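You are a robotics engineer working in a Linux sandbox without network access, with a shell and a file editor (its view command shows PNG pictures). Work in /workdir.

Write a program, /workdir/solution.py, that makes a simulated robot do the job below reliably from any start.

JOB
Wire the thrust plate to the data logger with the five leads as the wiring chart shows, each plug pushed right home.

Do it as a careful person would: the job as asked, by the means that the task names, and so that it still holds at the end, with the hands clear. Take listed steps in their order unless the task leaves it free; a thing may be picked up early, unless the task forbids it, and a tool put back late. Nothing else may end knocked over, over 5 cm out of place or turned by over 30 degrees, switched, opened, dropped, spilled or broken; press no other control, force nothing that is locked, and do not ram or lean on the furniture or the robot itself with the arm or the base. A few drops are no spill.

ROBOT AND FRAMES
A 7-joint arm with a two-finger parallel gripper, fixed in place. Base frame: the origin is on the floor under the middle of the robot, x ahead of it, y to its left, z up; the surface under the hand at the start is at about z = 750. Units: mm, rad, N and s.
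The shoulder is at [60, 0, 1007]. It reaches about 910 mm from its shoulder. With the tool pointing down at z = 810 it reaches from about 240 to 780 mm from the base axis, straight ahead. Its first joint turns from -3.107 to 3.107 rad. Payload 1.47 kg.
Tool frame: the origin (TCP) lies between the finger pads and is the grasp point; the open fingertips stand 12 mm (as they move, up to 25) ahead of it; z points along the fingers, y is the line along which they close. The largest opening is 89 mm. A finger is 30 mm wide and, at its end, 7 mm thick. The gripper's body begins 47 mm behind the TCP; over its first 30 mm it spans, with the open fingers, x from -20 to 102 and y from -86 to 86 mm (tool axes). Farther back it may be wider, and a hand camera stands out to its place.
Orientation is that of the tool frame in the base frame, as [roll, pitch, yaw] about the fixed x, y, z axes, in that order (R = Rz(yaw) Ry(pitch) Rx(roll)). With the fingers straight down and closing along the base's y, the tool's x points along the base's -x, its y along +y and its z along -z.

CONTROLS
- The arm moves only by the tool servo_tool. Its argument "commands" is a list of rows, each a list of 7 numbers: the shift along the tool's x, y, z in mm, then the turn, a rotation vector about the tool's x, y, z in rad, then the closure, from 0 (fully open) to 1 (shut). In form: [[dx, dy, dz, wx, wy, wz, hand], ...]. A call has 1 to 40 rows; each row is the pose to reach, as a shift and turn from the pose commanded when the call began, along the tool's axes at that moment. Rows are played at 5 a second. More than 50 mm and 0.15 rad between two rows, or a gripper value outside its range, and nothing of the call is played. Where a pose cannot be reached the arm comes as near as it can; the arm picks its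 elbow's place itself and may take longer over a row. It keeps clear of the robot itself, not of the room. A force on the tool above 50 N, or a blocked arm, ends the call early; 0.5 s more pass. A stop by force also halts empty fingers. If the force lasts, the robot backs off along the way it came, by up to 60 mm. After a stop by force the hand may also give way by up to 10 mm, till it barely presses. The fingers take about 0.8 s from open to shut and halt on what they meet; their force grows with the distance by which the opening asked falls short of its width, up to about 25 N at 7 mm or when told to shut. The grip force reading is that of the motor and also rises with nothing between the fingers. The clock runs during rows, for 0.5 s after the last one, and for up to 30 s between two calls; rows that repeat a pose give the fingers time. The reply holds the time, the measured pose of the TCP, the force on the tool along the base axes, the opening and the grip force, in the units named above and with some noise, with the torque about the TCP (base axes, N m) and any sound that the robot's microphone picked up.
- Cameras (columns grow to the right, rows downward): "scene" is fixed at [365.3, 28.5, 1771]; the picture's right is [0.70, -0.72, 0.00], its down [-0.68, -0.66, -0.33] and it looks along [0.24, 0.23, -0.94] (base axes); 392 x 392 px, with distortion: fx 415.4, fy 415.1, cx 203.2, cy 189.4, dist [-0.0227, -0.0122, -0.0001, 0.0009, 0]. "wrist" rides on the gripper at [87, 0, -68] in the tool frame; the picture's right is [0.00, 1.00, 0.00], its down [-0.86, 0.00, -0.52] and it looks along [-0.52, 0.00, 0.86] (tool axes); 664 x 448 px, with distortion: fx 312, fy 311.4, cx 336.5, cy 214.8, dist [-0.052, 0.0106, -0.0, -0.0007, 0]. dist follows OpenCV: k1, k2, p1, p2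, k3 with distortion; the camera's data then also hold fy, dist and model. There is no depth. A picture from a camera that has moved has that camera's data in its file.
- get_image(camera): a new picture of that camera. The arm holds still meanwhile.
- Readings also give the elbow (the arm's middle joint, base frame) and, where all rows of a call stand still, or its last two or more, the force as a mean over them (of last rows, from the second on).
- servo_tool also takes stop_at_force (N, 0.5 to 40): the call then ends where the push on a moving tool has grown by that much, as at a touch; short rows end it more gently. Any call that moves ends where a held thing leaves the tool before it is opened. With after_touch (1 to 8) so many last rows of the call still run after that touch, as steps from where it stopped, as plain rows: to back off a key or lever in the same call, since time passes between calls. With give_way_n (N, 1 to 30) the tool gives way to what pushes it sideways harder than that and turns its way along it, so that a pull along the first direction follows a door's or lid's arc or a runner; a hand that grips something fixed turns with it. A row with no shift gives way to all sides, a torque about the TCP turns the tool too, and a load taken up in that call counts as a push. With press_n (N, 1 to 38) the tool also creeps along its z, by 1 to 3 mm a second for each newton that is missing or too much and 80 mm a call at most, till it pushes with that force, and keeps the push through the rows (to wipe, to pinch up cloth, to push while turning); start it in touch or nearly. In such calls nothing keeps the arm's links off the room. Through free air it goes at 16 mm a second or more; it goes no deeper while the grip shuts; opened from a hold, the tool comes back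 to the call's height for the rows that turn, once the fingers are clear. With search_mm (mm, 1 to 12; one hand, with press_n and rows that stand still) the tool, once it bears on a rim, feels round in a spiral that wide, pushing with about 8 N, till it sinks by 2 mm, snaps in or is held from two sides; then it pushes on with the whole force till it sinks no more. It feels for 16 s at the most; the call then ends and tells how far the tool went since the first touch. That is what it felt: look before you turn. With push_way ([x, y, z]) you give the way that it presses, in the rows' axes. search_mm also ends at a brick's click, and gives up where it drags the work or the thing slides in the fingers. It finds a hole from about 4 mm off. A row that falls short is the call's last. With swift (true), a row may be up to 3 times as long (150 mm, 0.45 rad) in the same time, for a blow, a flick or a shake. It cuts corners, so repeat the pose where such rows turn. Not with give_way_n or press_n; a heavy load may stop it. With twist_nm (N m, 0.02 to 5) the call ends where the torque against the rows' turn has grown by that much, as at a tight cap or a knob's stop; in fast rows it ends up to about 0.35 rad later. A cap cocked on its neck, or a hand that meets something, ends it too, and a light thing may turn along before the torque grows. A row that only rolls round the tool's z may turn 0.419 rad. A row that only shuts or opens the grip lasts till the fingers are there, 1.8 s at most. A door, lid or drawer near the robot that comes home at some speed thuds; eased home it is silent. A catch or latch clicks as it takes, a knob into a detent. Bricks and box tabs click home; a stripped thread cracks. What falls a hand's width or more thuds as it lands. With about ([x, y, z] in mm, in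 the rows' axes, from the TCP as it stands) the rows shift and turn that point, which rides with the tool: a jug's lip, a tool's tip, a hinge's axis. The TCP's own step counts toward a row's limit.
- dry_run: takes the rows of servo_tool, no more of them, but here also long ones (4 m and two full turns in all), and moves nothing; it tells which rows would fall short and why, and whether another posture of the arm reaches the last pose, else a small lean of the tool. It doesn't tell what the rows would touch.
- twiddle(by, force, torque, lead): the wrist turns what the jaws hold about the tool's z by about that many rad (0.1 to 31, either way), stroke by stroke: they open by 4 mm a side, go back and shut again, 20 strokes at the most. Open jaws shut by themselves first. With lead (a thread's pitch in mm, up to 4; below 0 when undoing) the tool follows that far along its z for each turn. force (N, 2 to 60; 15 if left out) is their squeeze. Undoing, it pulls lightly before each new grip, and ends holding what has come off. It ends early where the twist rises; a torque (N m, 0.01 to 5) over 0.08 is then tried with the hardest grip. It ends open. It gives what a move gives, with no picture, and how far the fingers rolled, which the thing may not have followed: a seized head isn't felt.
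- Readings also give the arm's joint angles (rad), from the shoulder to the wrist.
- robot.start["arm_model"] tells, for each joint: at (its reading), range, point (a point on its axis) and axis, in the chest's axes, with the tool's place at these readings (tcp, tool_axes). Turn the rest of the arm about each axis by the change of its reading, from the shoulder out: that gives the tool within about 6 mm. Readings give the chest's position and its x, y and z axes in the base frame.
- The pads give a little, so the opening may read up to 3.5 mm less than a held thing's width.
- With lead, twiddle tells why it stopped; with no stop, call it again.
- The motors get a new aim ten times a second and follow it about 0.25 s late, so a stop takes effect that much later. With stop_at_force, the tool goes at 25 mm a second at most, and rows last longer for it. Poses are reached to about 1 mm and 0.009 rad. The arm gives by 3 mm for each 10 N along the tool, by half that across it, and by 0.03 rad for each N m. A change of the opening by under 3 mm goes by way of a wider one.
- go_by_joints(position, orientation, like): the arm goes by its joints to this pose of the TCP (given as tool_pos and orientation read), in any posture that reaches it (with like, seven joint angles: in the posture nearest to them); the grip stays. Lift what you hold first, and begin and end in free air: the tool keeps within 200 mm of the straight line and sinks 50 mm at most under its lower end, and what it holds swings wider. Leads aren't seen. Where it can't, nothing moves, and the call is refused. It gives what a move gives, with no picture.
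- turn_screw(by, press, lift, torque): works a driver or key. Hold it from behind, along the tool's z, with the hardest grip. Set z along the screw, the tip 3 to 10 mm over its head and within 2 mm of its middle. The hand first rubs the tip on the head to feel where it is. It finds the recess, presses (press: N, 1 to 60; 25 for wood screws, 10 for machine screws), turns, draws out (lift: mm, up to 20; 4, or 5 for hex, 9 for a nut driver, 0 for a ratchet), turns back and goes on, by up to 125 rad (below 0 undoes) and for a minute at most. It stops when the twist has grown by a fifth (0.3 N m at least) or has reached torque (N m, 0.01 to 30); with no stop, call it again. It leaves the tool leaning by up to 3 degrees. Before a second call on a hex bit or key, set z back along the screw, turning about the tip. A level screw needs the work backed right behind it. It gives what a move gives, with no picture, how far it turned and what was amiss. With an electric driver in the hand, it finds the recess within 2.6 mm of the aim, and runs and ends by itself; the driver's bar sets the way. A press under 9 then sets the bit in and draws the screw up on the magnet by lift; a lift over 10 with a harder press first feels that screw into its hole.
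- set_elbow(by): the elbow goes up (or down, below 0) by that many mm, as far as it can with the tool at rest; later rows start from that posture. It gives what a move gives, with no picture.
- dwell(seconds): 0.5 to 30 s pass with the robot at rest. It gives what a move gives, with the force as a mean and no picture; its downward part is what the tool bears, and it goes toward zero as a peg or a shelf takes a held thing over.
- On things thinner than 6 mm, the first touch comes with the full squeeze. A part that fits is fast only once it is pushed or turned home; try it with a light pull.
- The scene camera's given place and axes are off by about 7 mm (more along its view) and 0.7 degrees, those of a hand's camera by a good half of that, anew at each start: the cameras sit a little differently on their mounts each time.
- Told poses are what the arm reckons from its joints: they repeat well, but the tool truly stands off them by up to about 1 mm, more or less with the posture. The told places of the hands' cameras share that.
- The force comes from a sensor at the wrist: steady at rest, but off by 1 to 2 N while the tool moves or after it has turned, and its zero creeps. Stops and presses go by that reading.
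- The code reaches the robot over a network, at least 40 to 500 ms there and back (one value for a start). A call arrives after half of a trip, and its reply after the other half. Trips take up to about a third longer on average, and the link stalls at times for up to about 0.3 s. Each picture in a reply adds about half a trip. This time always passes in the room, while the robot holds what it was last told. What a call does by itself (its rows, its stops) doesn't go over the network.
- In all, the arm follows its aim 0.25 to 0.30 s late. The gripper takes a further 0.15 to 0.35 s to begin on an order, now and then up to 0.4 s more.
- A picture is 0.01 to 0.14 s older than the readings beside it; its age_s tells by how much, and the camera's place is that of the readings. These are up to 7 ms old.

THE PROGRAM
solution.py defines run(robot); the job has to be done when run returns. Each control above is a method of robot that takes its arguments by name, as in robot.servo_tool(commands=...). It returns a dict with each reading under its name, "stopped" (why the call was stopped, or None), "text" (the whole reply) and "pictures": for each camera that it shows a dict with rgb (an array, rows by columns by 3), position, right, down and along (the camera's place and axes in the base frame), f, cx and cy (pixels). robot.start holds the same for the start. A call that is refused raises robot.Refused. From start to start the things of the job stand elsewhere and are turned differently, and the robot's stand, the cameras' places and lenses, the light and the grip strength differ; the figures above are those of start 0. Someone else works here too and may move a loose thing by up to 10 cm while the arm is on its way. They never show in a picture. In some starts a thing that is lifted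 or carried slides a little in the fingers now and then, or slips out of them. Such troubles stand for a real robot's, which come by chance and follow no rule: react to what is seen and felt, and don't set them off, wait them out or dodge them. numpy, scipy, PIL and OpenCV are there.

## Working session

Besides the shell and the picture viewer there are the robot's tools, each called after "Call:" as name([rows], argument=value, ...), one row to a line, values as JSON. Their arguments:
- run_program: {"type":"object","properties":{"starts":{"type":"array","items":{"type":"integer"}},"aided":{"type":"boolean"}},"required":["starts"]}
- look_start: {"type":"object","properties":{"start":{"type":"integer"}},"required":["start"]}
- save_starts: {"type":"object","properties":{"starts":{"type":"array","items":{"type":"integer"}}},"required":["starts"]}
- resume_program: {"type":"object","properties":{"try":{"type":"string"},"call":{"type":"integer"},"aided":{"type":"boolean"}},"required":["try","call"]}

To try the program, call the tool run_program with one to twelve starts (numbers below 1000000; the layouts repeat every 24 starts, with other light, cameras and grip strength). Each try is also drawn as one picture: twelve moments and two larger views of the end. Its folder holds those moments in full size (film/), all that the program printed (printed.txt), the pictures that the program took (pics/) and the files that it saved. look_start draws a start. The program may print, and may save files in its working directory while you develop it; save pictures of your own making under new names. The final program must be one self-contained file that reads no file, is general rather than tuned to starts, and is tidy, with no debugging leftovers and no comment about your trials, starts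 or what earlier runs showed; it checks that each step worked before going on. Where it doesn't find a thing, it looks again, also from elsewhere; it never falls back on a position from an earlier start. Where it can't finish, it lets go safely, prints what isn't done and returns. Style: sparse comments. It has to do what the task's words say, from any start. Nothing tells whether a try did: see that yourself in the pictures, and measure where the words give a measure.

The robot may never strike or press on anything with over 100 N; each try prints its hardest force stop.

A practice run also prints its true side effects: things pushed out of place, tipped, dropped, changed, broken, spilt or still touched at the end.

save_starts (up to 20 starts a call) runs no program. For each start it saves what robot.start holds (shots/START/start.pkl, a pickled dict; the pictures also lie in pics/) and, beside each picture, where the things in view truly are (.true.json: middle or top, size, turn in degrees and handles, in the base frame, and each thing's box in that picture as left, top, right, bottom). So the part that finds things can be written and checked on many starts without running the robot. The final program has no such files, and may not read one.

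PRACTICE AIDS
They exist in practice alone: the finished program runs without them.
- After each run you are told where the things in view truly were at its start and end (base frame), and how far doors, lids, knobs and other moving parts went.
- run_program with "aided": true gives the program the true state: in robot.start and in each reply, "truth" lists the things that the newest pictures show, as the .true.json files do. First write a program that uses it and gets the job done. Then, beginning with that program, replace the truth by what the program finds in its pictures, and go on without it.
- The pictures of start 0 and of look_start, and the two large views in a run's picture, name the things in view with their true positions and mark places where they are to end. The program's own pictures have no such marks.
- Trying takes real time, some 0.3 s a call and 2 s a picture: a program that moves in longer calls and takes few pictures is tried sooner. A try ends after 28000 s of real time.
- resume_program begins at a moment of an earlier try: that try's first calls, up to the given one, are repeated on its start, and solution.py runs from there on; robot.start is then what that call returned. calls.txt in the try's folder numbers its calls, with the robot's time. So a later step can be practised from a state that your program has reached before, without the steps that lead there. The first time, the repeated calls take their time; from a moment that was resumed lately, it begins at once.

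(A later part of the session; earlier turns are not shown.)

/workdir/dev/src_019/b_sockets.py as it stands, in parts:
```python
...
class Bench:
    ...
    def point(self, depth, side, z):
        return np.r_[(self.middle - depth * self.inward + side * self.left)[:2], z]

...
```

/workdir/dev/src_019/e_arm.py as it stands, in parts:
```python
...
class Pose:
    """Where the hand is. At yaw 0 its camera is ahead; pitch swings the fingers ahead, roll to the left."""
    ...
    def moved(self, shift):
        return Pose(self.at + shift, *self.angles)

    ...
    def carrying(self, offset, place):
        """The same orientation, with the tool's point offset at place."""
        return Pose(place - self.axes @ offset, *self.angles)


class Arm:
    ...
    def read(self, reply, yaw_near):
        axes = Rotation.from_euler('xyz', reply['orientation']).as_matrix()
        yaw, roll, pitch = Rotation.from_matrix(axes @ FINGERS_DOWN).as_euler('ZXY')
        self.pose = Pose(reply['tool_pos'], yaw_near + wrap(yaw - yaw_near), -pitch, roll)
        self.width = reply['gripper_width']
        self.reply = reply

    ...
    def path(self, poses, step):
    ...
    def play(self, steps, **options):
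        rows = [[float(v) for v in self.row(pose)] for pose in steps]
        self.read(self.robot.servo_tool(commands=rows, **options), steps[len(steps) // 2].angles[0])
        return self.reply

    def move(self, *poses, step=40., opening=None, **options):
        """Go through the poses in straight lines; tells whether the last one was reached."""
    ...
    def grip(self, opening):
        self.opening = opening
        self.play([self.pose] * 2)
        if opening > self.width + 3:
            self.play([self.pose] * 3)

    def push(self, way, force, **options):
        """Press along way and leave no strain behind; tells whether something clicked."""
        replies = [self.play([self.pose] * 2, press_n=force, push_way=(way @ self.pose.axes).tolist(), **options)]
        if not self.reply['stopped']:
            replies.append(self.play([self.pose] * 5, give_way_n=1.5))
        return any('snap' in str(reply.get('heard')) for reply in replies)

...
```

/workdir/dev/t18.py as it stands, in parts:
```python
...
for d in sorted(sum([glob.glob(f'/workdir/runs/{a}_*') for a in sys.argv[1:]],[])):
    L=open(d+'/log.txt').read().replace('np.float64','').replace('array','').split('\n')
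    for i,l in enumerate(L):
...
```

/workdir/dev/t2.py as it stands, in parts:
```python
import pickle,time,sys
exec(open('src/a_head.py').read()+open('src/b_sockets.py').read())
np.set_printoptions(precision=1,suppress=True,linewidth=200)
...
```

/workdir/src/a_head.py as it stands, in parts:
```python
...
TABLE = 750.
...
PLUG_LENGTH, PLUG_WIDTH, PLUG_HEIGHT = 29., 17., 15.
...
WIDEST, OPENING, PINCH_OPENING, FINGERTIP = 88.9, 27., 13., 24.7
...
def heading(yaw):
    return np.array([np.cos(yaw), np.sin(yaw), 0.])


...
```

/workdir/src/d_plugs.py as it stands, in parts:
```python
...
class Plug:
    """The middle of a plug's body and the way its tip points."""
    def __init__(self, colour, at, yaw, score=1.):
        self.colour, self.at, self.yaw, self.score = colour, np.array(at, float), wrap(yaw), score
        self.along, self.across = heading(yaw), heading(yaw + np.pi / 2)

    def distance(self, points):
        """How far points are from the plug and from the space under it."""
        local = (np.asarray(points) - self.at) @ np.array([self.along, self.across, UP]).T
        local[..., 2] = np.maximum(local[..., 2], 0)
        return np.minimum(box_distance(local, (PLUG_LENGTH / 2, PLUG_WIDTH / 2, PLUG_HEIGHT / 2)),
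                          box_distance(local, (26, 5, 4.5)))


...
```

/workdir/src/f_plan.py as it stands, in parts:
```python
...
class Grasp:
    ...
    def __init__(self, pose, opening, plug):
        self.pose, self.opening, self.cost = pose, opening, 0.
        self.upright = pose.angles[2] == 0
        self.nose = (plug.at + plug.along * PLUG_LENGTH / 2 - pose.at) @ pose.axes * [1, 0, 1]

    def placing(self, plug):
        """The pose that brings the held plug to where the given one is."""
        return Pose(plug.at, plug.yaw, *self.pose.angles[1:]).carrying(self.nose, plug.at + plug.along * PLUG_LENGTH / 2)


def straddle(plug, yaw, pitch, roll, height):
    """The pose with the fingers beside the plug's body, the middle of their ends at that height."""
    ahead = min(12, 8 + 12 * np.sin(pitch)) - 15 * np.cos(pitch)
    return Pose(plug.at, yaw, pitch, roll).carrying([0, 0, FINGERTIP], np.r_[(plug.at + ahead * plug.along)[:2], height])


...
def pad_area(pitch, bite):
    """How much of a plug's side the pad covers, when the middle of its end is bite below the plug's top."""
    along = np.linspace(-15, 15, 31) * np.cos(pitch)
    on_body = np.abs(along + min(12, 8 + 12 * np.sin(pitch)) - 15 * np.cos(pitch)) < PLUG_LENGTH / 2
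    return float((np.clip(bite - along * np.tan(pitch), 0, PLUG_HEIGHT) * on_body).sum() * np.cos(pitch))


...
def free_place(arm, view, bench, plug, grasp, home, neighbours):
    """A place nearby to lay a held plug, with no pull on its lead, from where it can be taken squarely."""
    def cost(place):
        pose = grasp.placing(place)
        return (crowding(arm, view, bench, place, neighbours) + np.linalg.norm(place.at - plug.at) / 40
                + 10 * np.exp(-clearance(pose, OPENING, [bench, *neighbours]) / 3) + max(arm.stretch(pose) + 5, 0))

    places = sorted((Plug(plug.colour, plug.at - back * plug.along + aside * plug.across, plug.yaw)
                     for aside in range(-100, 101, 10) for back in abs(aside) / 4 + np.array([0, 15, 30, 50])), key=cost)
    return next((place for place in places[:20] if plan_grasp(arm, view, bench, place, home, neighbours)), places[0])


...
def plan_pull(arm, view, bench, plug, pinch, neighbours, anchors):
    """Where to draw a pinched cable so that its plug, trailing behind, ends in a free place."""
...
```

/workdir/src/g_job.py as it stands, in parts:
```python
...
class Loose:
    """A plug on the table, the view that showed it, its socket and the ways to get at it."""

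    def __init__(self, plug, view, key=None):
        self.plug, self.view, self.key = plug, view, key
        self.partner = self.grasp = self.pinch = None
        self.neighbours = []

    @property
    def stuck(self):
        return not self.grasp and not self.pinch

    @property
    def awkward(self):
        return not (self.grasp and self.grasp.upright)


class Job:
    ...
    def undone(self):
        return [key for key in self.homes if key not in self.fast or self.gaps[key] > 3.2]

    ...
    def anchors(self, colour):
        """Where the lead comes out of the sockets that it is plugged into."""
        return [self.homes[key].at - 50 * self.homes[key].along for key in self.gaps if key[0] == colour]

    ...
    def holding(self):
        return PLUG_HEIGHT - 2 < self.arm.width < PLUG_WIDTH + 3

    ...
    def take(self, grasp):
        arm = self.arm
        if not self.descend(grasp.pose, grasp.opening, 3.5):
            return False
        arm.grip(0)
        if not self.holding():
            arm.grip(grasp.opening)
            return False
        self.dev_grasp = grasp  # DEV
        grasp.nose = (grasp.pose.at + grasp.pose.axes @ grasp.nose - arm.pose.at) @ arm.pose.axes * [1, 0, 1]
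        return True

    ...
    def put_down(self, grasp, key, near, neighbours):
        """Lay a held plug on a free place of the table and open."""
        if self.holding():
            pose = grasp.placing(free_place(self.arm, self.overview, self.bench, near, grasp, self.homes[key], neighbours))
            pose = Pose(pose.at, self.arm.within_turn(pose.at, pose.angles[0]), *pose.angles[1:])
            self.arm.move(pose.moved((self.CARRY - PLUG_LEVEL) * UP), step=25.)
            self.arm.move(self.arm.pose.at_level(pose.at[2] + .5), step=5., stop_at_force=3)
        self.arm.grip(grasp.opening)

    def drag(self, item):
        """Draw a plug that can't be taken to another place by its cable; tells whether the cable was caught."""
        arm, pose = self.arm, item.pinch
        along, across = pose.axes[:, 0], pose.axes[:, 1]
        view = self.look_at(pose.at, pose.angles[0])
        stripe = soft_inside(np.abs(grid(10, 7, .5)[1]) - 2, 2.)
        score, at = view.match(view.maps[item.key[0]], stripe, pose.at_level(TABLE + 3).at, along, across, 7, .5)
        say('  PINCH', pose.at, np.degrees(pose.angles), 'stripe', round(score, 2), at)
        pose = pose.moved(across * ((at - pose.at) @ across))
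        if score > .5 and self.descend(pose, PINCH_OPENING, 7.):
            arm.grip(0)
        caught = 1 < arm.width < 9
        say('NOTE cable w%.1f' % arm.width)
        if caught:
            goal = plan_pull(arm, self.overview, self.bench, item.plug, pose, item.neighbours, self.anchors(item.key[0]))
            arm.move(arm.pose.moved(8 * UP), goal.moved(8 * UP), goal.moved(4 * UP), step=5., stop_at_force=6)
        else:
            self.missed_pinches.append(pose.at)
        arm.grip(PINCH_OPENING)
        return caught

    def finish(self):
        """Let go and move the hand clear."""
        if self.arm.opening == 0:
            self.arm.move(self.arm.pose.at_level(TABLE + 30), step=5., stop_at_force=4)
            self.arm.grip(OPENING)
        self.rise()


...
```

```bash
cd /workdir && python3 - <<'E'
def sub(f,a,b):
    s=open(f).read(); assert s.count(a)==1,(f,a,s.count(a)); open(f,'w').write(s.replace(a,b))
g='src/g_job.py'
sub('src/e_arm.py',"""    def push(self, way""",'''    def release(self, opening):
        """Let go of whatever is held; empty fingers could jam down here, and open later in free air."""
        if self.width > 1:
            self.grip(opening)

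    def push(self, way''')
sub(g,"""            arm.grip(grasp.opening)
            return False""","""            arm.release(grasp.opening)
            return False""")
sub(g,"        self.arm.grip(grasp.opening)\n","        self.arm.release(grasp.opening)\n")
sub(g,"        arm.grip(PINCH_OPENING)\n        return caught","        arm.release(PINCH_OPENING)\n        return caught")
sub(g,"        if self.arm.opening == 0:\n","        if self.arm.opening == 0 and self.arm.width > 1:\n")
E
cat src/c_chart.py; cat src/*.py | grep -v "^ *say(" | awk 'length>120{print length": "$0}'; python3 -m pyflakes --version 2>&1 | head -1
```

```text
# Wiring chart

def chroma(rgb):
    rgb = np.asarray(rgb, np.float32)
    return (rgb - rgb.mean(-1, keepdims=True)) / (rgb.sum(-1, keepdims=True) + .25)


def lettering(ink):
    """The shape of some lettering, apart from its size, as a unit vector."""
    rows, cols = np.nonzero(ink > .5)
    if not len(rows):
        return np.zeros(24 * 24)
    shape = cv2.resize(ink[rows.min():rows.max() + 1, cols.min():cols.max() + 1], (24, 24), interpolation=cv2.INTER_AREA)
    shape = cv2.GaussianBlur(shape, (0, 0), 1.3).ravel()
    return (shape - shape.mean()) / (np.linalg.norm(shape - shape.mean()) + 1e-6)


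def likeness(shape, text):
    inks = [cv2.putText(np.zeros((100, 260), np.uint8), text, (15, 80), font, 2.6, 1, weight)
            for font, weight in ((cv2.FONT_HERSHEY_SIMPLEX, 11), (cv2.FONT_HERSHEY_COMPLEX, 8))]
    return max(shape @ lettering(ink.astype(np.float32)) for ink in inks)


def find_tiles(rgb):
    """The middles of dark tiles on a light ground."""
    paper = cv2.morphologyEx(cv2.GaussianBlur(rgb.min(2), (0, 0), 1), cv2.MORPH_CLOSE, np.ones((35, 35), np.uint8))
    dark = 2 * rgb.max(2) - rgb.min(2) < .72 * paper
    grey = np.ptp(rgb, axis=2) < .3 * paper
    solid = ndimage.binary_opening(ndimage.binary_fill_holes(dark) & grey, np.ones((3, 3))).astype(np.uint8)
    middles = []
    for outline in cv2.findContours(solid, cv2.RETR_EXTERNAL, cv2.CHAIN_APPROX_SIMPLE)[0]:
        middle, size, _ = cv2.minAreaRect(outline)
        area = cv2.contourArea(cv2.convexHull(outline))
        if 220 < area < 2500 and area > .8 * np.prod(size) and max(size) < 2.6 * min(size):
            middles.append(middle)
    return np.array(middles)


def tile_columns(tiles):
    """The upright rows of five evenly spaced tiles, from left to right."""
    columns = []
    for top, bottom in product(tiles, repeat=2):
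        if bottom[1] - top[1] > max(50, 2 * abs(bottom[0] - top[0])):
            misses = np.linalg.norm(np.linspace(top, bottom, 5)[:, None] - tiles, axis=2)
            if misses.min(1).max() < .06 * np.linalg.norm(bottom - top):
                columns.append(tiles[misses.argmin(1)])
    return sorted(columns, key=lambda column: column[2, 0])


def read_rows(rgb, tiles):
    places = np.array([(60. + 600 * column, 50. + 90 * row) for column in (0, 1) for row in range(5)])
    warp = cv2.findHomography(tiles, places)[0]
    if warp is None or np.abs(cv2.perspectiveTransform(tiles[None], warp)[0] - places).max() > 12:
        return None
    chart = cv2.warpPerspective(rgb, warp, (720, 460), flags=cv2.INTER_CUBIC)
    colours = [*TINTS, 'white']
    ideals = chroma([*TINTS.values(), (1, 1, 1)])
    wiring = {colour: {} for colour in colours}
    for x, bar in ((60, 160), (660, 560)):
        inks, tints = [], []
        for y in range(50, 450, 90):
            tile = chart[y - 30:y + 31, x - 54:x + 55].mean(2)
            low, high = np.percentile(tile, [10, 97])
            inks.append(lettering(np.clip((tile - low) / (high - low + 1), 0, 1).astype(np.float32)))
            paper = chart[[y - 28, y + 28], bar - 20:bar + 21].mean((0, 1))
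            tints.append(chroma(chart[y - 5:y + 6, bar - 20:bar + 21].mean((0, 1)) / paper))
        fits = {side: np.array([[likeness(ink, name) for name in names] for ink in inks])
                for side, names in SOCKET_NAMES.items()}
        side = max(fits, key=lambda side: fits[side].max(1).sum())
        numbers = fits[side].argmax(1)
        leads = np.linalg.norm(np.array(tints)[:, None] - ideals, axis=2).argmin(1)
        if len(set(numbers)) < 5 or len(set(leads)) < 5 or fits[side].max(1).min() < .55:
            return None
        for lead, number in zip(leads, numbers):
            wiring[colours[lead]][side] = int(number)
    return wiring if all(len(ends) == 2 for ends in wiring.values()) else None


def read_chart(view):
    """For each lead's colour its socket's number in either unit, or None; the view is upside down."""
    rgb = view.rgb[::-1, ::-1].astype(np.float32)
    readings = (read_rows(rgb, np.concatenate(pair)) for pair in combinations(tile_columns(find_tiles(rgb)), 2))
    return next(filter(None, readings), None)
121:     shape = cv2.resize(ink[rows.min():rows.max() + 1, cols.min():cols.max() + 1], (24, 24), interpolation=cv2.INTER_AREA)
121:             steps += [Pose(last.at + shift * k / count, *(last.angles + swing * k / count)) for k in range(1, count + 1)]
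121:         return Pose(plug.at, plug.yaw, *self.pose.angles[1:]).carrying(self.nose, plug.at + plug.along * PLUG_LENGTH / 2)
121:     return Pose(plug.at, yaw, pitch, roll).carrying([0, 0, FINGERTIP], np.r_[(plug.at + ahead * plug.along)[:2], height])
121:     """The best grasp of a lying plug, or None. An upright one reaches the socket; a leaning one holds the plug askew."""
121:                      for aside in range(-100, 101, 10) for back in abs(aside) / 4 + np.array([0, 15, 30, 50])), key=cost)
122:             for depth, side, *angles in ((100, 130, np.pi, -.3), (100, -130, np.pi, -.3), (130, -40, np.pi / 2, .3, -.4)):
122:         if not (arm.play(arm.path([arm.pose.moved(-7 * home.along)], .7), stop_at_force=4)['stopped'] and self.holding()):
123:         poses = [straddle(plug, home.yaw, pitch, 0, plug.at[2] - 4).moved(-2 * home.along) for pitch in (.17, .3, .45, .6)]
123:             pose = grasp.placing(free_place(self.arm, self.overview, self.bench, near, grasp, self.homes[key], neighbours))
121:             goal = plan_pull(arm, self.overview, self.bench, item.plug, pose, item.neighbours, self.anchors(item.key[0]))
python3.13: No module named pyflakes
```

```bash
cd /workdir && python3 - <<'E'
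def sub(f,a,b):
    s=open(f).read(); assert s.count(a)==1,(f,a,s.count(a)); open(f,'w').write(s.replace(a,b))
g='src/g_job.py'; f='src/f_plan.py'
sub('src/c_chart.py',"""    shape = cv2.resize(ink[rows.min():rows.max() + 1, cols.min():cols.max() + 1], (24, 24), interpolation=cv2.INTER_AREA)
    shape = cv2.GaussianBlur(shape, (0, 0), 1.3).ravel()
""","""    ink = ink[rows.min():rows.max() + 1, cols.min():cols.max() + 1]
    shape = cv2.GaussianBlur(cv2.resize(ink, (24, 24), interpolation=cv2.INTER_AREA), (0, 0), 1.3).ravel()
""")
sub('src/e_arm.py',"""            steps += [Pose(last.at + shift * k / count, *(last.angles + swing * k / count)) for k in range(1, count + 1)]
""","""            steps += [Pose(last.at + shift * k, *(last.angles + swing * k)) for k in np.arange(1, count + 1) / count]
""")
sub('src/a_head.py',"""        self.along, self.across = heading(yaw), heading(yaw + np.pi / 2)
""","") if False else None
sub('src/d_plugs.py','''    def distance(self, points):
        """How far points are from the plug''','''    @property
    def nose(self):
        return self.at + self.along * PLUG_LENGTH / 2

    def distance(self, points):
        """How far points are from the plug''')
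sub(f,"(plug.at + plug.along * PLUG_LENGTH / 2 - pose.at) @ pose.axes","(plug.nose - pose.at) @ pose.axes")
sub(f,".carrying(self.nose, plug.at + plug.along * PLUG_LENGTH / 2)",".carrying(self.nose, plug.nose)")
sub(f,"""    ahead = min(12, 8 + 12 * np.sin(pitch)) - 15 * np.cos(pitch)
    return Pose(plug.at, yaw, pitch, roll).carrying([0, 0, FINGERTIP], np.r_[(plug.at + ahead * plug.along)[:2], height])
""","""    place = plug.at + pad_offset(pitch) * plug.along
    return Pose(plug.at, yaw, pitch, roll).carrying([0, 0, FINGERTIP], np.r_[place[:2], height])
""")
sub(f,"def straddle(",'''def pad_offset(pitch):
    """How far ahead of a plug's middle the fingers' ends go, so that they leave its tip free."""
    return min(12, 8 + 12 * np.sin(pitch)) - 15 * np.cos(pitch)


def straddle(''')
sub(f,"np.abs(along + min(12, 8 + 12 * np.sin(pitch)) - 15 * np.cos(pitch))","np.abs(along + pad_offset(pitch))")
sub(f,"The best grasp of a lying plug, or None. An upright one reaches the socket; a leaning one holds the plug askew.","The best grasp of a lying plug, or None. A leaning one holds the plug askew and serves only to move it.")
sub(f,"""    places = sorted((Plug(plug.colour, plug.at - back * plug.along + aside * plug.across, plug.yaw)
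                     for aside in range(-100, 101, 10) for back in abs(aside) / 4 + np.array([0, 15, 30, 50])), key=cost)
""","""    places = [Plug(plug.colour, plug.at - back * plug.along + aside * plug.across, plug.yaw)
              for aside in range(-100, 101, 10) for back in abs(aside) / 4 + np.array([0, 15, 30, 50])]
    places.sort(key=cost)
""")
sub(g,"""            for depth, side, *angles in ((100, 130, np.pi, -.3), (100, -130, np.pi, -.3), (130, -40, np.pi / 2, .3, -.4)):
                arm.move(Pose(bench.point(depth + further, side, TABLE + 170), bench.yaw + angles[0], *angles[1:]))
""","""            for depth, side, turn, *tilt in ((100, 130, np.pi, -.3), (100, -130, np.pi, -.3),
                                             (130, -40, np.pi / 2, .3, -.4)):
                arm.move(Pose(bench.point(depth + further, side, TABLE + 170), bench.yaw + turn, *tilt))
""")
sub(g,"""        if not (arm.play(arm.path([arm.pose.moved(-7 * home.along)], .7), stop_at_force=4)['stopped'] and self.holding()):
""","""        tug = arm.play(arm.path([arm.pose.moved(-7 * home.along)], .7), stop_at_force=4)
        if not (tug['stopped'] and self.holding()):
""")
sub(g,"""        poses = [straddle(plug, home.yaw, pitch, 0, plug.at[2] - 4).moved(-2 * home.along) for pitch in (.17, .3, .45, .6)]
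""","""        poses = [straddle(plug, home.yaw, pitch, 0, plug.at[2] - 4).moved(-2 * home.along)
                 for pitch in (.17, .3, .45, .6)]
""")
sub(g,"""            pose = grasp.placing(free_place(self.arm, self.overview, self.bench, near, grasp, self.homes[key], neighbours))
""","""            place = free_place(self.arm, self.overview, self.bench, near, grasp, self.homes[key], neighbours)
            pose = grasp.placing(place)
""")
sub(g,"""            goal = plan_pull(arm, self.overview, self.bench, item.plug, pose, item.neighbours, self.anchors(item.key[0]))
""","""            anchors = self.anchors(item.key[0])
            goal = plan_pull(arm, self.overview, self.bench, item.plug, pose, item.neighbours, anchors)
""")
sub(g,"self.gaps[key] > 3.2]","self.gaps.get(key, 0) > 3.2]")
E
cat src/*.py | grep -v "^ *say(" | awk 'length>120{print length": "$0}'; dev/build.sh dev; cd dev; python3 t19.py 3 4 | sed 's/np.float64//g'
```

```text
1190 /workdir/solution.py
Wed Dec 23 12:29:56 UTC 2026
4 [('r+', 'conn', (2.8), 63), ('w+', 'conn', (4.2), 65), ('w-', 'conn', (4.3), 31), ('b-', 'conn', (4.6), 41)]
3 [('w-', 'drag', (-3.2), 18), ('w+', 'conn', (2.9), 51), ('r+', 'conn', (4.4), 34), ('r-', 'conn', (4.5), 41)]
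```

Call:
run_program(starts=[312,313,314,316,317,318,319,321,322,323,324,325])

```text
start 312: the program ran to its end; ended at 542 s after 209 calls; force stops 0; side effects: none; picture: runs/022_start312/film.png
truly, at the start (base frame, mm): white lead middle [596.0, 149.0, 753.0]; white plug middle [604.0, 342.0, 757.0], turned 177.0 degrees; white plug middle [587.0, -44.0, 757.0], turned -2.0 degrees; red lead middle [581.0, 129.0, 753.0]; red plug middle [594.0, 423.0, 757.0], turned 175.0 degrees; red plug middle [570.0, -165.0, 757.0], turned -2.0 degrees; green lead middle [523.0, 130.0, 754.0]; green plug middle [475.0, 355.0, 758.0], turned -157.0 degrees; green plug middle [523.0, -103.0, 757.0], turned 0.0 degrees; blue lead middle [506.0, 223.0, 753.0]; blue plug middle [547.0, 513.0, 757.0], turned 176.0 degrees; blue plug middle [469.0, -68.0, 757.0], turned -8.0 degrees; yellow lead middle [422.0, 206.0, 753.0]; yellow plug middle [415.0, 441.0, 757.0], turned -178.0 degrees; yellow plug middle [430.0, -28.0, 757.0], turned 2.0 degrees
truly, at the end (base frame, mm): white lead middle [517.0, 175.0, 767.0]; white plug middle [616.0, 246.0, 784.0], turned 90.0 degrees; white plug middle [616.0, 134.0, 785.0], turned 90.0 degrees; red lead middle [522.0, 232.0, 766.0]; red plug middle [618.0, 453.0, 784.0], turned 91.0 degrees; red plug middle [618.0, 30.0, 784.0], turned 89.0 degrees; green lead middle [527.0, 139.0, 765.0]; green plug middle [619.0, 298.0, 784.0], turned 90.0 degrees; green plug middle [618.0, -22.0, 784.0], turned 90.0 degrees; blue lead middle [511.0, 140.0, 763.0]; blue plug middle [618.0, 350.0, 784.0], turned 90.0 degrees; blue plug middle [618.0, -74.0, 785.0], turned 90.0 degrees; yellow lead middle [525.0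, 238.0, 773.0]; yellow plug middle [618.0, 402.0, 785.0], turned 90.0 degrees; yellow plug middle [618.0, 82.0, 785.0], turned 90.0 degrees

start 313: the program ran to its end; ended at 424 s after 193 calls; force stops 0; side effects: none; picture: runs/022_start313/film.png
truly, at the start (base frame, mm): white lead middle [546.0, 306.0, 753.0]; white plug middle [499.0, 485.0, 758.0], turned -154.0 degrees; white plug middle [546.0, 115.0, 757.0], turned -2.0 degrees; red lead middle [512.0, 281.0, 753.0]; red plug middle [531.0, 575.0, 757.0], turned 172.0 degrees; red plug middle [511.0, -14.0, 757.0], turned -2.0 degrees; green lead middle [463.0, 304.0, 753.0]; green plug middle [473.0, 539.0, 757.0], turned 177.0 degrees; green plug middle [452.0, 70.0, 757.0], turned -3.0 degrees; blue lead middle [379.0, 228.0, 753.0]; blue plug middle [350.0, 518.0, 757.0], turned -170.0 degrees; blue plug middle [365.0, -65.0, 757.0], turned -6.0 degrees; yellow lead middle [408.0, 371.0, 753.0]; yellow plug middle [432.0, 603.0, 757.0], turned 174.0 degrees; yellow plug middle [434.0, 144.0, 757.0], turned 17.0 degrees
truly, at the end (base frame, mm): white lead middle [466.0, 284.0, 767.0]; white plug middle [566.0, 346.0, 784.0], turned 90.0 degrees; white plug middle [566.0, 234.0, 785.0], turned 90.0 degrees; red lead middle [463.0, 338.0, 762.0]; red plug middle [568.0, 554.0, 784.0], turned 91.0 degrees; red plug middle [568.0, 130.0, 784.0], turned 90.0 degrees; green lead middle [476.0, 234.0, 768.0]; green plug middle [568.0, 398.0, 785.0], turned 90.0 degrees; green plug middle [568.0, 78.0, 785.0], turned 90.0 degrees; blue lead middle [460.0, 234.0, 766.0]; blue plug middle [568.0, 450.0, 785.0], turned 90.0 degrees; blue plug middle [568.0, 26.0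, 784.0], turned 90.0 degrees; yellow lead middle [475.0, 340.0, 773.0]; yellow plug middle [568.0, 502.0, 784.0], turned 91.0 degrees; yellow plug middle [568.0, 182.0, 784.0], turned 90.0 degrees

start 314: the program ran to its end; ended at 519 s after 210 calls; force stops 0; side effects: none; picture: runs/022_start314/film.png
truly, at the start (base frame, mm): white lead middle [602.0, 190.0, 753.0]; white plug middle [600.0, 382.0, 757.0], turned -179.0 degrees; white plug middle [605.0, -3.0, 757.0], turned 1.0 degrees; red lead middle [565.0, 250.0, 753.0]; red plug middle [585.0, 544.0, 757.0], turned 176.0 degrees; red plug middle [546.0, -43.0, 757.0], turned -4.0 degrees; green lead middle [517.0, 252.0, 753.0]; green plug middle [509.0, 485.0, 757.0], turned 172.0 degrees; green plug middle [509.0, 18.0, 757.0], turned -5.0 degrees; blue lead middle [526.0, 331.0, 753.0]; blue plug middle [569.0, 617.0, 757.0], turned 174.0 degrees; blue plug middle [472.0, 47.0, 757.0], turned -7.0 degrees; yellow lead middle [399.0, 268.0, 753.0]; yellow plug middle [397.0, 503.0, 757.0], turned -180.0 degrees; yellow plug middle [401.0, 34.0, 757.0], turned 0.0 degrees
truly, at the end (base frame, mm): white lead middle [518.0, 221.0, 767.0]; white plug middle [616.0, 296.0, 785.0], turned 90.0 degrees; white plug middle [616.0, 184.0, 784.0], turned 90.0 degrees; red lead middle [515.0, 287.0, 763.0]; red plug middle [619.0, 504.0, 784.0], turned 90.0 degrees; red plug middle [618.0, 80.0, 784.0], turned 90.0 degrees; green lead middle [524.0, 188.0, 772.0]; green plug middle [618.0, 347.0, 784.0], turned 91.0 degrees; green plug middle [618.0, 28.0, 785.0], turned 90.0 degrees; blue lead middle [516.0, 185.0, 768.0]; blue plug middle [618.0, 400.0, 784.0],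 turned 90.0 degrees; blue plug middle [618.0, -24.0, 784.0], turned 89.0 degrees; yellow lead middle [525.0, 288.0, 772.0]; yellow plug middle [619.0, 452.0, 784.0], turned 90.0 degrees; yellow plug middle [618.0, 132.0, 785.0], turned 89.0 degrees

start 316: the program ran to its end; ended at 607 s after 259 calls; force stops 0; side effects: none; picture: runs/022_start316/film.png
truly, at the start (base frame, mm): white lead middle [548.0, 227.0, 754.0]; white plug middle [517.0, 415.0, 757.0], turned -162.0 degrees; white plug middle [550.0, 35.0, 757.0], turned 0.0 degrees; red lead middle [543.0, 315.0, 753.0]; red plug middle [587.0, 606.0, 757.0], turned 171.0 degrees; red plug middle [479.0, 27.0, 757.0], turned -16.0 degrees; green lead middle [479.0, 310.0, 753.0]; green plug middle [502.0, 542.0, 757.0], turned 176.0 degrees; green plug middle [458.0, 77.0, 757.0], turned -6.0 degrees; blue lead middle [495.0, 250.0, 753.0]; blue plug middle [454.0, 541.0, 757.0], turned -177.0 degrees; blue plug middle [540.0, -40.0, 757.0], turned 4.0 degrees; yellow lead middle [371.0, 204.0, 753.0]; yellow plug middle [352.0, 438.0, 757.0], turned -175.0 degrees; yellow plug middle [390.0, -29.0, 757.0], turned 5.0 degrees
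truly, at the end (base frame, mm): white lead middle [466.0, 239.0, 766.0]; white plug middle [566.0, 296.0, 784.0], turned 90.0 degrees; white plug middle [566.0, 184.0, 785.0], turned 90.0 degrees; red lead middle [473.0, 284.0, 766.0]; red plug middle [568.0, 504.0, 784.0], turned 91.0 degrees; red plug middle [568.0, 80.0, 784.0], turned 90.0 degrees; green lead middle [489.0, 184.0, 765.0]; green plug middle [568.0, 348.0, 784.0], turned 90.0 degrees; green plug middle [568.0, 28.0, 784.0], turned 90.0 degrees; blue lead middle [468.0, 180.0, 763.0]; blue plug middle [568.0, 400.0, 784.0], turned 90.0 degrees; blue plug middle [568.0, -24.0, 784.0], turned 89.0 degrees; yellow lead middle [475.0, 289.0, 773.0]; yellow plug middle [568.0, 452.0, 785.0], turned 90.0 degrees; yellow plug middle [568.0, 132.0, 784.0], turned 90.0 degrees

start 317: the program ran to its end; ended at 406 s after 198 calls; force stops 0; side effects: none; picture: runs/022_start317/film.png
truly, at the start (base frame, mm): white lead middle [478.0, 376.0, 753.0]; white plug middle [490.0, 569.0, 757.0], turned 177.0 degrees; white plug middle [467.0, 184.0, 757.0], turned -3.0 degrees; red lead middle [458.0, 349.0, 753.0]; red plug middle [467.0, 643.0, 757.0], turned 178.0 degrees; red plug middle [449.0, 55.0, 757.0], turned -2.0 degrees; green lead middle [415.0, 341.0, 753.0]; green plug middle [416.0, 575.0, 757.0], turned 180.0 degrees; green plug middle [415.0, 106.0, 757.0], turned 0.0 degrees; blue lead middle [341.0, 307.0, 753.0]; blue plug middle [370.0, 600.0, 757.0], turned 174.0 degrees; blue plug middle [312.0, 14.0, 757.0], turned -6.0 degrees; yellow lead middle [297.0, 329.0, 753.0]; yellow plug middle [297.0, 563.0, 757.0], turned 180.0 degrees; yellow plug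 middle [297.0, 94.0, 757.0], turned 0.0 degrees; mug middle [590.0, -220.0, 972.0], turned -120.0 degrees
truly, at the end (base frame, mm): white lead middle [417.0, 328.0, 767.0]; white plug middle [517.0, 396.0, 784.0], turned 90.0 degrees; white plug middle [517.0, 284.0, 784.0], turned 90.0 degrees; red lead middle [412.0, 388.0, 763.0]; red plug middle [518.0, 604.0, 784.0], turned 90.0 degrees; red plug middle [518.0, 180.0, 784.0], turned 90.0 degrees; green lead middle [427.0, 285.0, 765.0]; green plug middle [519.0, 448.0, 785.0], turned 90.0 degrees; green plug middle [518.0, 128.0, 784.0], turned 90.0 degrees; blue lead middle [409.0, 286.0, 766.0]; blue plug middle [518.0, 500.0, 784.0], turned 91.0 degrees; blue plug middle [518.0, 76.0, 785.0], turned 90.0 degrees; yellow lead middle [425.0, 389.0, 773.0]; yellow plug middle [518.0, 552.0, 785.0], turned 90.0 degrees; yellow plug middle [518.0, 232.0, 785.0], turned 90.0 degrees

start 318: the program ran to its end; ended at 396 s after 192 calls; force stops 0; side effects: none; picture: runs/022_start318/film.png
truly, at the start (base frame, mm): white lead middle [594.0, 118.0, 753.0]; white plug middle [585.0, 310.0, 757.0], turned -177.0 degrees; white plug middle [604.0, -75.0, 757.0], turned 3.0 degrees; red lead middle [548.0, 190.0, 753.0]; red plug middle [549.0, 484.0, 757.0], turned 180.0 degrees; red plug middle [548.0, -105.0, 757.0], turned 0.0 degrees; green lead middle [517.0, 143.0, 753.0]; green plug middle [525.0, 377.0, 757.0], turned 178.0 degrees; green plug middle [509.0, -91.0, 757.0], turned -2.0 degrees; blue lead middle [463.0, 176.0, 753.0]; blue plug middle [466.0, 470.0, 757.0], turned 179.0 degrees; blue plug middle [460.0, -119.0, 757.0], turned -1.0 degrees; yellow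 lead middle [423.0, 229.0, 753.0]; yellow plug middle [414.0, 464.0, 757.0], turned -178.0 degrees; yellow plug middle [433.0, -5.0, 757.0], turned 2.0 degrees
truly, at the end (base frame, mm): white lead middle [518.0, 177.0, 767.0]; white plug middle [616.0, 246.0, 785.0], turned 90.0 degrees; white plug middle [616.0, 134.0, 784.0], turned 90.0 degrees; red lead middle [512.0, 239.0, 763.0]; red plug middle [618.0, 454.0, 785.0], turned 91.0 degrees; red plug middle [618.0, 30.0, 784.0], turned 90.0 degrees; green lead middle [527.0, 134.0, 766.0]; green plug middle [618.0, 298.0, 785.0], turned 90.0 degrees; green plug middle [618.0, -22.0, 785.0], turned 90.0 degrees; blue lead middle [508.0, 140.0, 764.0]; blue plug middle [618.0, 350.0, 784.0], turned 91.0 degrees; blue plug middle [618.0, -74.0, 785.0], turned 89.0 degrees; yellow lead middle [525.0, 239.0, 772.0]; yellow plug middle [618.0, 402.0, 785.0], turned 90.0 degrees; yellow plug middle [618.0, 82.0, 785.0], turned 90.0 degrees

start 319: the program ran to its end; ended at 433 s after 192 calls; force stops 0; side effects: none; picture: runs/022_start319/film.png
truly, at the start (base frame, mm): white lead middle [590.0, 219.0, 753.0]; white plug middle [605.0, 411.0, 757.0], turned 175.0 degrees; white plug middle [582.0, 27.0, 757.0], turned 1.0 degrees; red lead middle [560.0, 249.0, 753.0]; red plug middle [551.0, 544.0, 757.0], turned -178.0 degrees; red plug middle [571.0, -45.0, 757.0], turned 3.0 degrees; green lead middle [517.0, 173.0, 753.0]; green plug middle [520.0, 408.0, 757.0], turned 176.0 degrees; green plug middle [524.0, -61.0, 757.0], turned 2.0 degrees; blue lead middle [490.0, 230.0, 753.0]; blue plug middle [504.0, 525.0, 757.0], turned 177.0 degrees; blue plug middle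 [476.0, -64.0, 757.0], turned -3.0 degrees; yellow lead middle [438.0, 212.0, 753.0]; yellow plug middle [437.0, 446.0, 757.0], turned -180.0 degrees; yellow plug middle [438.0, -23.0, 757.0], turned 0.0 degrees
truly, at the end (base frame, mm): white lead middle [516.0, 235.0, 767.0]; white plug middle [617.0, 296.0, 784.0], turned 90.0 degrees; white plug middle [617.0, 184.0, 784.0], turned 90.0 degrees; red lead middle [522.0, 280.0, 763.0]; red plug middle [618.0, 504.0, 785.0], turned 90.0 degrees; red plug middle [619.0, 80.0, 784.0], turned 90.0 degrees; green lead middle [527.0, 191.0, 764.0]; green plug middle [619.0, 348.0, 784.0], turned 90.0 degrees; green plug middle [619.0, 28.0, 784.0], turned 90.0 degrees; blue lead middle [511.0, 186.0, 763.0]; blue plug middle [619.0, 400.0, 784.0], turned 90.0 degrees; blue plug middle [618.0, -24.0, 785.0], turned 90.0 degrees; yellow lead middle [526.0, 288.0, 772.0]; yellow plug middle [618.0, 452.0, 785.0], turned 90.0 degrees; yellow plug middle [618.0, 132.0, 784.0], turned 90.0 degrees

start 321: the program ran to its end; ended at 543 s after 243 calls; force stops 0; side effects: none; picture: runs/022_start321/film.png
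truly, at the start (base frame, mm): white lead middle [522.0, 265.0, 753.0]; white plug middle [518.0, 458.0, 757.0], turned -179.0 degrees; white plug middle [526.0, 73.0, 757.0], turned 1.0 degrees; red lead middle [555.0, 228.0, 753.0]; red plug middle [554.0, 522.0, 757.0], turned -180.0 degrees; red plug middle [557.0, -67.0, 757.0], turned 0.0 degrees; green lead middle [490.0, 229.0, 753.0]; green plug middle [459.0, 462.0, 757.0], turned -172.0 degrees; green plug middle [521.0, -3.0, 757.0], turned 8.0 degrees; blue lead middle [425.0, 288.0, 753.0]; blue plug middle [407.0, 566.0, 757.0], turned -167.0 degrees; blue plug middle [427.0, 8.0, 758.0], turned 15.0 degrees; yellow lead middle [418.0, 143.0, 754.0]; yellow plug middle [390.0, 372.0, 757.0], turned -167.0 degrees; yellow plug middle [419.0, -90.0, 757.0], turned 2.0 degrees; mug middle [640.0, -320.0, 972.0], turned -120.0 degrees
truly, at the end (base frame, mm): white lead middle [466.0, 224.0, 772.0]; white plug middle [566.0, 295.0, 785.0], turned 92.0 degrees; white plug middle [566.0, 184.0, 785.0], turned 90.0 degrees; red lead middle [463.0, 287.0, 762.0]; red plug middle [568.0, 504.0, 784.0], turned 90.0 degrees; red plug middle [568.0, 80.0, 784.0], turned 90.0 degrees; green lead middle [476.0, 189.0, 764.0]; green plug middle [569.0, 348.0, 784.0], turned 90.0 degrees; green plug middle [568.0, 28.0, 784.0], turned 90.0 degrees; blue lead middle [468.0, 189.0, 766.0]; blue plug middle [569.0, 399.0, 784.0], turned 91.0 degrees; blue plug middle [568.0, -24.0, 785.0], turned 90.0 degrees; yellow lead middle [479.0, 283.0, 766.0]; yellow plug middle [568.0, 452.0, 784.0], turned 91.0 degrees; yellow plug middle [568.0, 132.0, 784.0], turned 90.0 degrees

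start 322: the program ran to its end; ended at 454 s after 208 calls; force stops 0; side effects: none; picture: runs/022_start322/film.png
truly, at the start (base frame, mm): white lead middle [522.0, 221.0, 753.0]; white plug middle [523.0, 414.0, 757.0], turned -180.0 degrees; white plug middle [519.0, 29.0, 757.0], turned -1.0 degrees; red lead middle [537.0, 234.0, 753.0]; red plug middle [525.0, 528.0, 757.0], turned -176.0 degrees; red plug middle [547.0, -60.0, 757.0], turned 2.0 degrees; green lead middle [466.0, 273.0, 753.0]; green plug middle [462.0, 508.0, 757.0], turned -179.0 degrees; green plug middle [469.0, 39.0, 757.0], turned 1.0 degrees; blue lead middle [430.0, 261.0, 753.0]; blue plug middle [414.0, 555.0, 757.0], turned -177.0 degrees; blue plug middle [445.0, -33.0, 757.0], turned 3.0 degrees; yellow lead middle [394.0, 198.0, 753.0]; yellow plug middle [395.0, 432.0, 757.0], turned 180.0 degrees; yellow plug middle [393.0, -37.0, 757.0], turned 0.0 degrees
truly, at the end (base frame, mm): white lead middle [466.0, 231.0, 767.0]; white plug middle [567.0, 296.0, 784.0], turned 90.0 degrees; white plug middle [567.0, 184.0, 784.0], turned 90.0 degrees; red lead middle [464.0, 287.0, 762.0]; red plug middle [568.0, 504.0, 784.0], turned 90.0 degrees; red plug middle [569.0, 80.0, 784.0], turned 90.0 degrees; green lead middle [478.0, 188.0, 768.0]; green plug middle [568.0, 348.0, 784.0], turned 90.0 degrees; green plug middle [568.0, 28.0, 785.0], turned 90.0 degrees; blue lead middle [461.0, 186.0, 763.0]; blue plug middle [569.0, 400.0, 784.0], turned 90.0 degrees; blue plug middle [568.0, -24.0, 784.0], turned 90.0 degrees; yellow lead middle [475.0, 289.0, 772.0]; yellow plug middle [569.0, 452.0, 784.0], turned 90.0 degrees; yellow plug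 middle [568.0, 132.0, 784.0], turned 90.0 degrees

start 323: the program ran to its end; ended at 428 s after 195 calls; force stops 0; side effects: none; picture: runs/022_start323/film.png
truly, at the start (base frame, mm): white lead middle [589.0, 182.0, 753.0]; white plug middle [580.0, 375.0, 757.0], turned -178.0 degrees; white plug middle [597.0, -11.0, 757.0], turned 2.0 degrees; red lead middle [532.0, 278.0, 753.0]; red plug middle [505.0, 571.0, 757.0], turned -179.0 degrees; red plug middle [560.0, -16.0, 757.0], turned 4.0 degrees; green lead middle [527.0, 292.0, 754.0]; green plug middle [575.0, 516.0, 757.0], turned 179.0 degrees; green plug middle [490.0, 67.0, 757.0], turned 1.0 degrees; blue lead middle [458.0, 257.0, 753.0]; blue plug middle [453.0, 551.0, 757.0], turned -179.0 degrees; blue plug middle [463.0, -38.0, 757.0], turned 1.0 degrees; yellow lead middle [424.0, 301.0, 753.0]; yellow plug middle [419.0, 535.0, 757.0], turned -179.0 degrees; yellow plug middle [430.0, 67.0, 757.0], turned 1.0 degrees
truly, at the end (base frame, mm): white lead middle [517.0, 227.0, 767.0]; white plug middle [617.0, 296.0, 785.0], turned 90.0 degrees; white plug middle [616.0, 184.0, 785.0], turned 90.0 degrees; red lead middle [512.0, 288.0, 763.0]; red plug middle [618.0, 504.0, 785.0], turned 90.0 degrees; red plug middle [618.0, 80.0, 784.0], turned 90.0 degrees; green lead middle [525.0, 185.0, 771.0]; green plug middle [618.0, 348.0, 784.0], turned 91.0 degrees; green plug middle [618.0, 28.0, 785.0], turned 90.0 degrees; blue lead middle [509.0, 186.0, 765.0]; blue plug middle [618.0, 400.0, 785.0], turned 90.0 degrees; blue plug middle [618.0, -24.0, 784.0], turned 89.0 degrees; yellow lead middle [525.0, 289.0, 773.0]; yellow plug middle [618.0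, 452.0, 785.0], turned 90.0 degrees; yellow plug middle [618.0, 132.0, 785.0], turned 90.0 degrees

start 324: the program ran to its end; ended at 490 s after 206 calls; force stops 0; side effects: none; picture: runs/022_start324/film.png
truly, at the start (base frame, mm): white lead middle [530.0, 271.0, 754.0]; white plug middle [515.0, 464.0, 757.0], turned -180.0 degrees; white plug middle [540.0, 78.0, 757.0], turned -1.0 degrees; red lead middle [523.0, 264.0, 753.0]; red plug middle [549.0, 557.0, 757.0], turned 175.0 degrees; red plug middle [496.0, -30.0, 757.0], turned -5.0 degrees; green lead middle [472.0, 293.0, 753.0]; green plug middle [471.0, 528.0, 757.0], turned 179.0 degrees; green plug middle [474.0, 59.0, 757.0], turned 0.0 degrees; blue lead middle [443.0, 322.0, 753.0]; blue plug middle [448.0, 617.0, 757.0], turned 179.0 degrees; blue plug middle [439.0, 28.0, 757.0], turned -1.0 degrees; yellow lead middle [372.0, 279.0, 753.0]; yellow plug middle [394.0, 512.0, 757.0], turned 175.0 degrees; yellow plug middle [350.0, 45.0, 757.0], turned -5.0 degrees; mug middle [640.0, -270.0, 972.0], turned -120.0 degrees
truly, at the end (base frame, mm): white lead middle [468.0, 276.0, 767.0]; white plug middle [567.0, 346.0, 784.0], turned 90.0 degrees; white plug middle [567.0, 234.0, 785.0], turned 90.0 degrees; red lead middle [471.0, 332.0, 763.0]; red plug middle [568.0, 554.0, 785.0], turned 90.0 degrees; red plug middle [569.0, 130.0, 784.0], turned 90.0 degrees; green lead middle [476.0, 240.0, 765.0]; green plug middle [568.0, 398.0, 784.0], turned 90.0 degrees; green plug middle [568.0, 78.0, 784.0], turned 90.0 degrees; blue lead middle [458.0, 240.0, 764.0]; blue plug middle [569.0, 450.0, 784.0], turned 91.0 degrees; blue plug middle [568.0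, 26.0, 785.0], turned 89.0 degrees; yellow lead middle [475.0, 339.0, 771.0]; yellow plug middle [568.0, 502.0, 784.0], turned 90.0 degrees; yellow plug middle [569.0, 182.0, 784.0], turned 90.0 degrees

start 325: the program ran to its end; ended at 441 s after 191 calls; force stops 0; side effects: none; picture: runs/022_start325/film.png
truly, at the start (base frame, mm): white lead middle [540.0, 303.0, 753.0]; white plug middle [545.0, 496.0, 757.0], turned 178.0 degrees; white plug middle [534.0, 111.0, 757.0], turned -2.0 degrees; red lead middle [511.0, 322.0, 753.0]; red plug middle [518.0, 616.0, 757.0], turned 178.0 degrees; red plug middle [519.0, 28.0, 760.0], turned 3.0 degrees; green lead middle [465.0, 200.0, 754.0]; green plug middle [477.0, 433.0, 757.0], turned 177.0 degrees; green plug middle [456.0, -33.0, 757.0], turned -3.0 degrees; blue lead middle [465.0, 220.0, 753.0]; blue plug middle [435.0, 507.0, 757.0], turned 168.0 degrees; blue plug middle [516.0, -68.0, 757.0], turned 0.0 degrees; yellow lead middle [381.0, 313.0, 753.0]; yellow plug middle [377.0, 547.0, 757.0], turned -179.0 degrees; yellow plug middle [386.0, 78.0, 757.0], turned 1.0 degrees
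truly, at the end (base frame, mm): white lead middle [466.0, 283.0, 768.0]; white plug middle [566.0, 346.0, 785.0], turned 90.0 degrees; white plug middle [566.0, 234.0, 785.0], turned 90.0 degrees; red lead middle [467.0, 336.0, 762.0]; red plug middle [569.0, 554.0, 784.0], turned 90.0 degrees; red plug middle [568.0, 130.0, 785.0], turned 90.0 degrees; green lead middle [476.0, 234.0, 769.0]; green plug middle [568.0, 398.0, 785.0], turned 91.0 degrees; green plug middle [568.0, 78.0, 785.0], turned 90.0 degrees; blue lead middle [461.0, 235.0, 763.0]; blue plug middle [568.0, 450.0, 785.0], turned 90.0 degrees; blue plug middle [568.0, 26.0, 785.0], turned 90.0 degrees; yellow lead middle [475.0, 338.0, 773.0]; yellow plug middle [568.0, 502.0, 785.0], turned 90.0 degrees; yellow plug middle [568.0, 182.0, 784.0], turned 90.0 degrees
```

```bash
cd /workdir; python3 dev/sum.py 022 | sed 's/descend>move STOP the force on the tool change/dSTOP/g'; cat runs/022*/printed.txt | head; grep -h CPU runs/022*/log.txt | tr '\n' ' '
```

```text
022_start312 540s w+@13 PUTDOWN | w+@27 | w-@43 PUTDOWN | w-@56 | r-@71 | r+@87 PUTDOWN | r+@101 | g-@117 | g+@132 | b+@148 | b-@164 | y-@179 | y+@194
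022_start313 423s w+@13 | w-@29 PUTDOWN | w-@42 | r+@57 PUTDOWN | g+@70 | r+@85 | r-@101 | g-@116 | y+@132 | y-@147 | b-@162 | b+@177
022_start314 518s w-@13 PUTDOWN | w-@26 | w+@41 PINCH cable w2.7 | w+@51 push[-3.1 -1.4 -1.5]NO | [65 insert>wedged STOP the force on the tool change] | b+@71 | r+@87 PUTDOWN | r-@101 | r+@116 | g+@132 | g-@148 | b-@163 | y-@178 | y+@194
022_start316 606s r+@13 nograsp | r+@17 nograsp | w+@21 | w-@37 PINCH cable w3.0 | w-@47 | r-@62 TOW | r+@82 PUTDOWN | g+@95 | b-@110 PUTDOWN | b-@123 | b+@147 PINCH | [151 dSTOP] cable w0.4 | g-@163 | [167 dSTOP] | g-@170 | b+@186 PINCH cable w2.7 | r+@196 | b+@212 | y-@228 | y+@243
022_start317 405s w-@13 | w+@28 PUTDOWN | w+@41 | r-@56 | r+@71 | g-@87 | g+@102 nograsp | g+@106 nograsp | g+@110 PINCH cable w3.1 | g+@120 | b+@136 | b-@152 | y-@167 | y+@182
022_start318 395s w-@13 PUTDOWN | w-@26 | w+@41 PUTDOWN | w+@54 | r-@69 | r+@84 | g+@100 | g-@116 | b+@131 | b-@147 | y-@162 | y+@177
022_start319 432s w+@13 PUTDOWN | w-@27 PINCH | [31 dSTOP] cable w0.0 | w+@35 TOW | w-@53 | r-@68 | g-@83 | g+@99 | r+@115 | b+@131 | b-@147 | y-@162 | y+@177
022_start321 543s w+@13 | w-@29 PINCH cable w3.6 | w-@39 | r-@54 PUTDOWN | r-@67 | r+@83 nograsp | r+@87 nograsp | g-@91 | r+@106 PINCH | [110 dSTOP] cable w2.3 | [112 drag>move STOP the force on the tool change] pop | w-@116 | r+@132 | g+@148 nograsp | g+@152 nograsp | g+@156 PINCH cable w3.2 | g+@166 | y-@182 | y+@197 | b-@213 | b+@228
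022_start322 453s w-@13 | w+@28 PUTDOWN | w+@41 | r-@57 PUTDOWN | r-@70 | r+@85 PUTDOWN | r+@98 | g+@114 | g-@130 | b-@145 | b+@161 | y+@177 | y-@193
022_start323 427s w-@13 PUTDOWN | w-@26 | w+@41 | g+@57 PUTDOWN | g+@70 | r-@86 | r+@101 | g-@117 | b-@132 | b+@148 | y-@164 | y+@179
022_start324 489s w+@13 | w-@29 PUTDOWN | w-@42 | r+@57 PUTDOWN | r+@70 PUTDOWN | r-@84 | g+@99 | r+@114 | g-@130 | b+@145 | b-@160 | y+@175 | y-@191
022_start325 440s w+@13 PUTDOWN | w+@26 | w-@42 PUTDOWN | w-@55 | r-@70 | r+@85 | b-@100 | g+@115 | g-@130 | b+@145 | y-@161 | y+@176
CPU 48.134050128 CPU 46.362061961 CPU 54.772160336 CPU 99.036243062 CPU 44.864550606 CPU 42.32719498 CPU 47.522469246 CPU 70.985199142 CPU 48.540494618 CPU 48.619382737 CPU 48.671016079 CPU 46.049801244 
```

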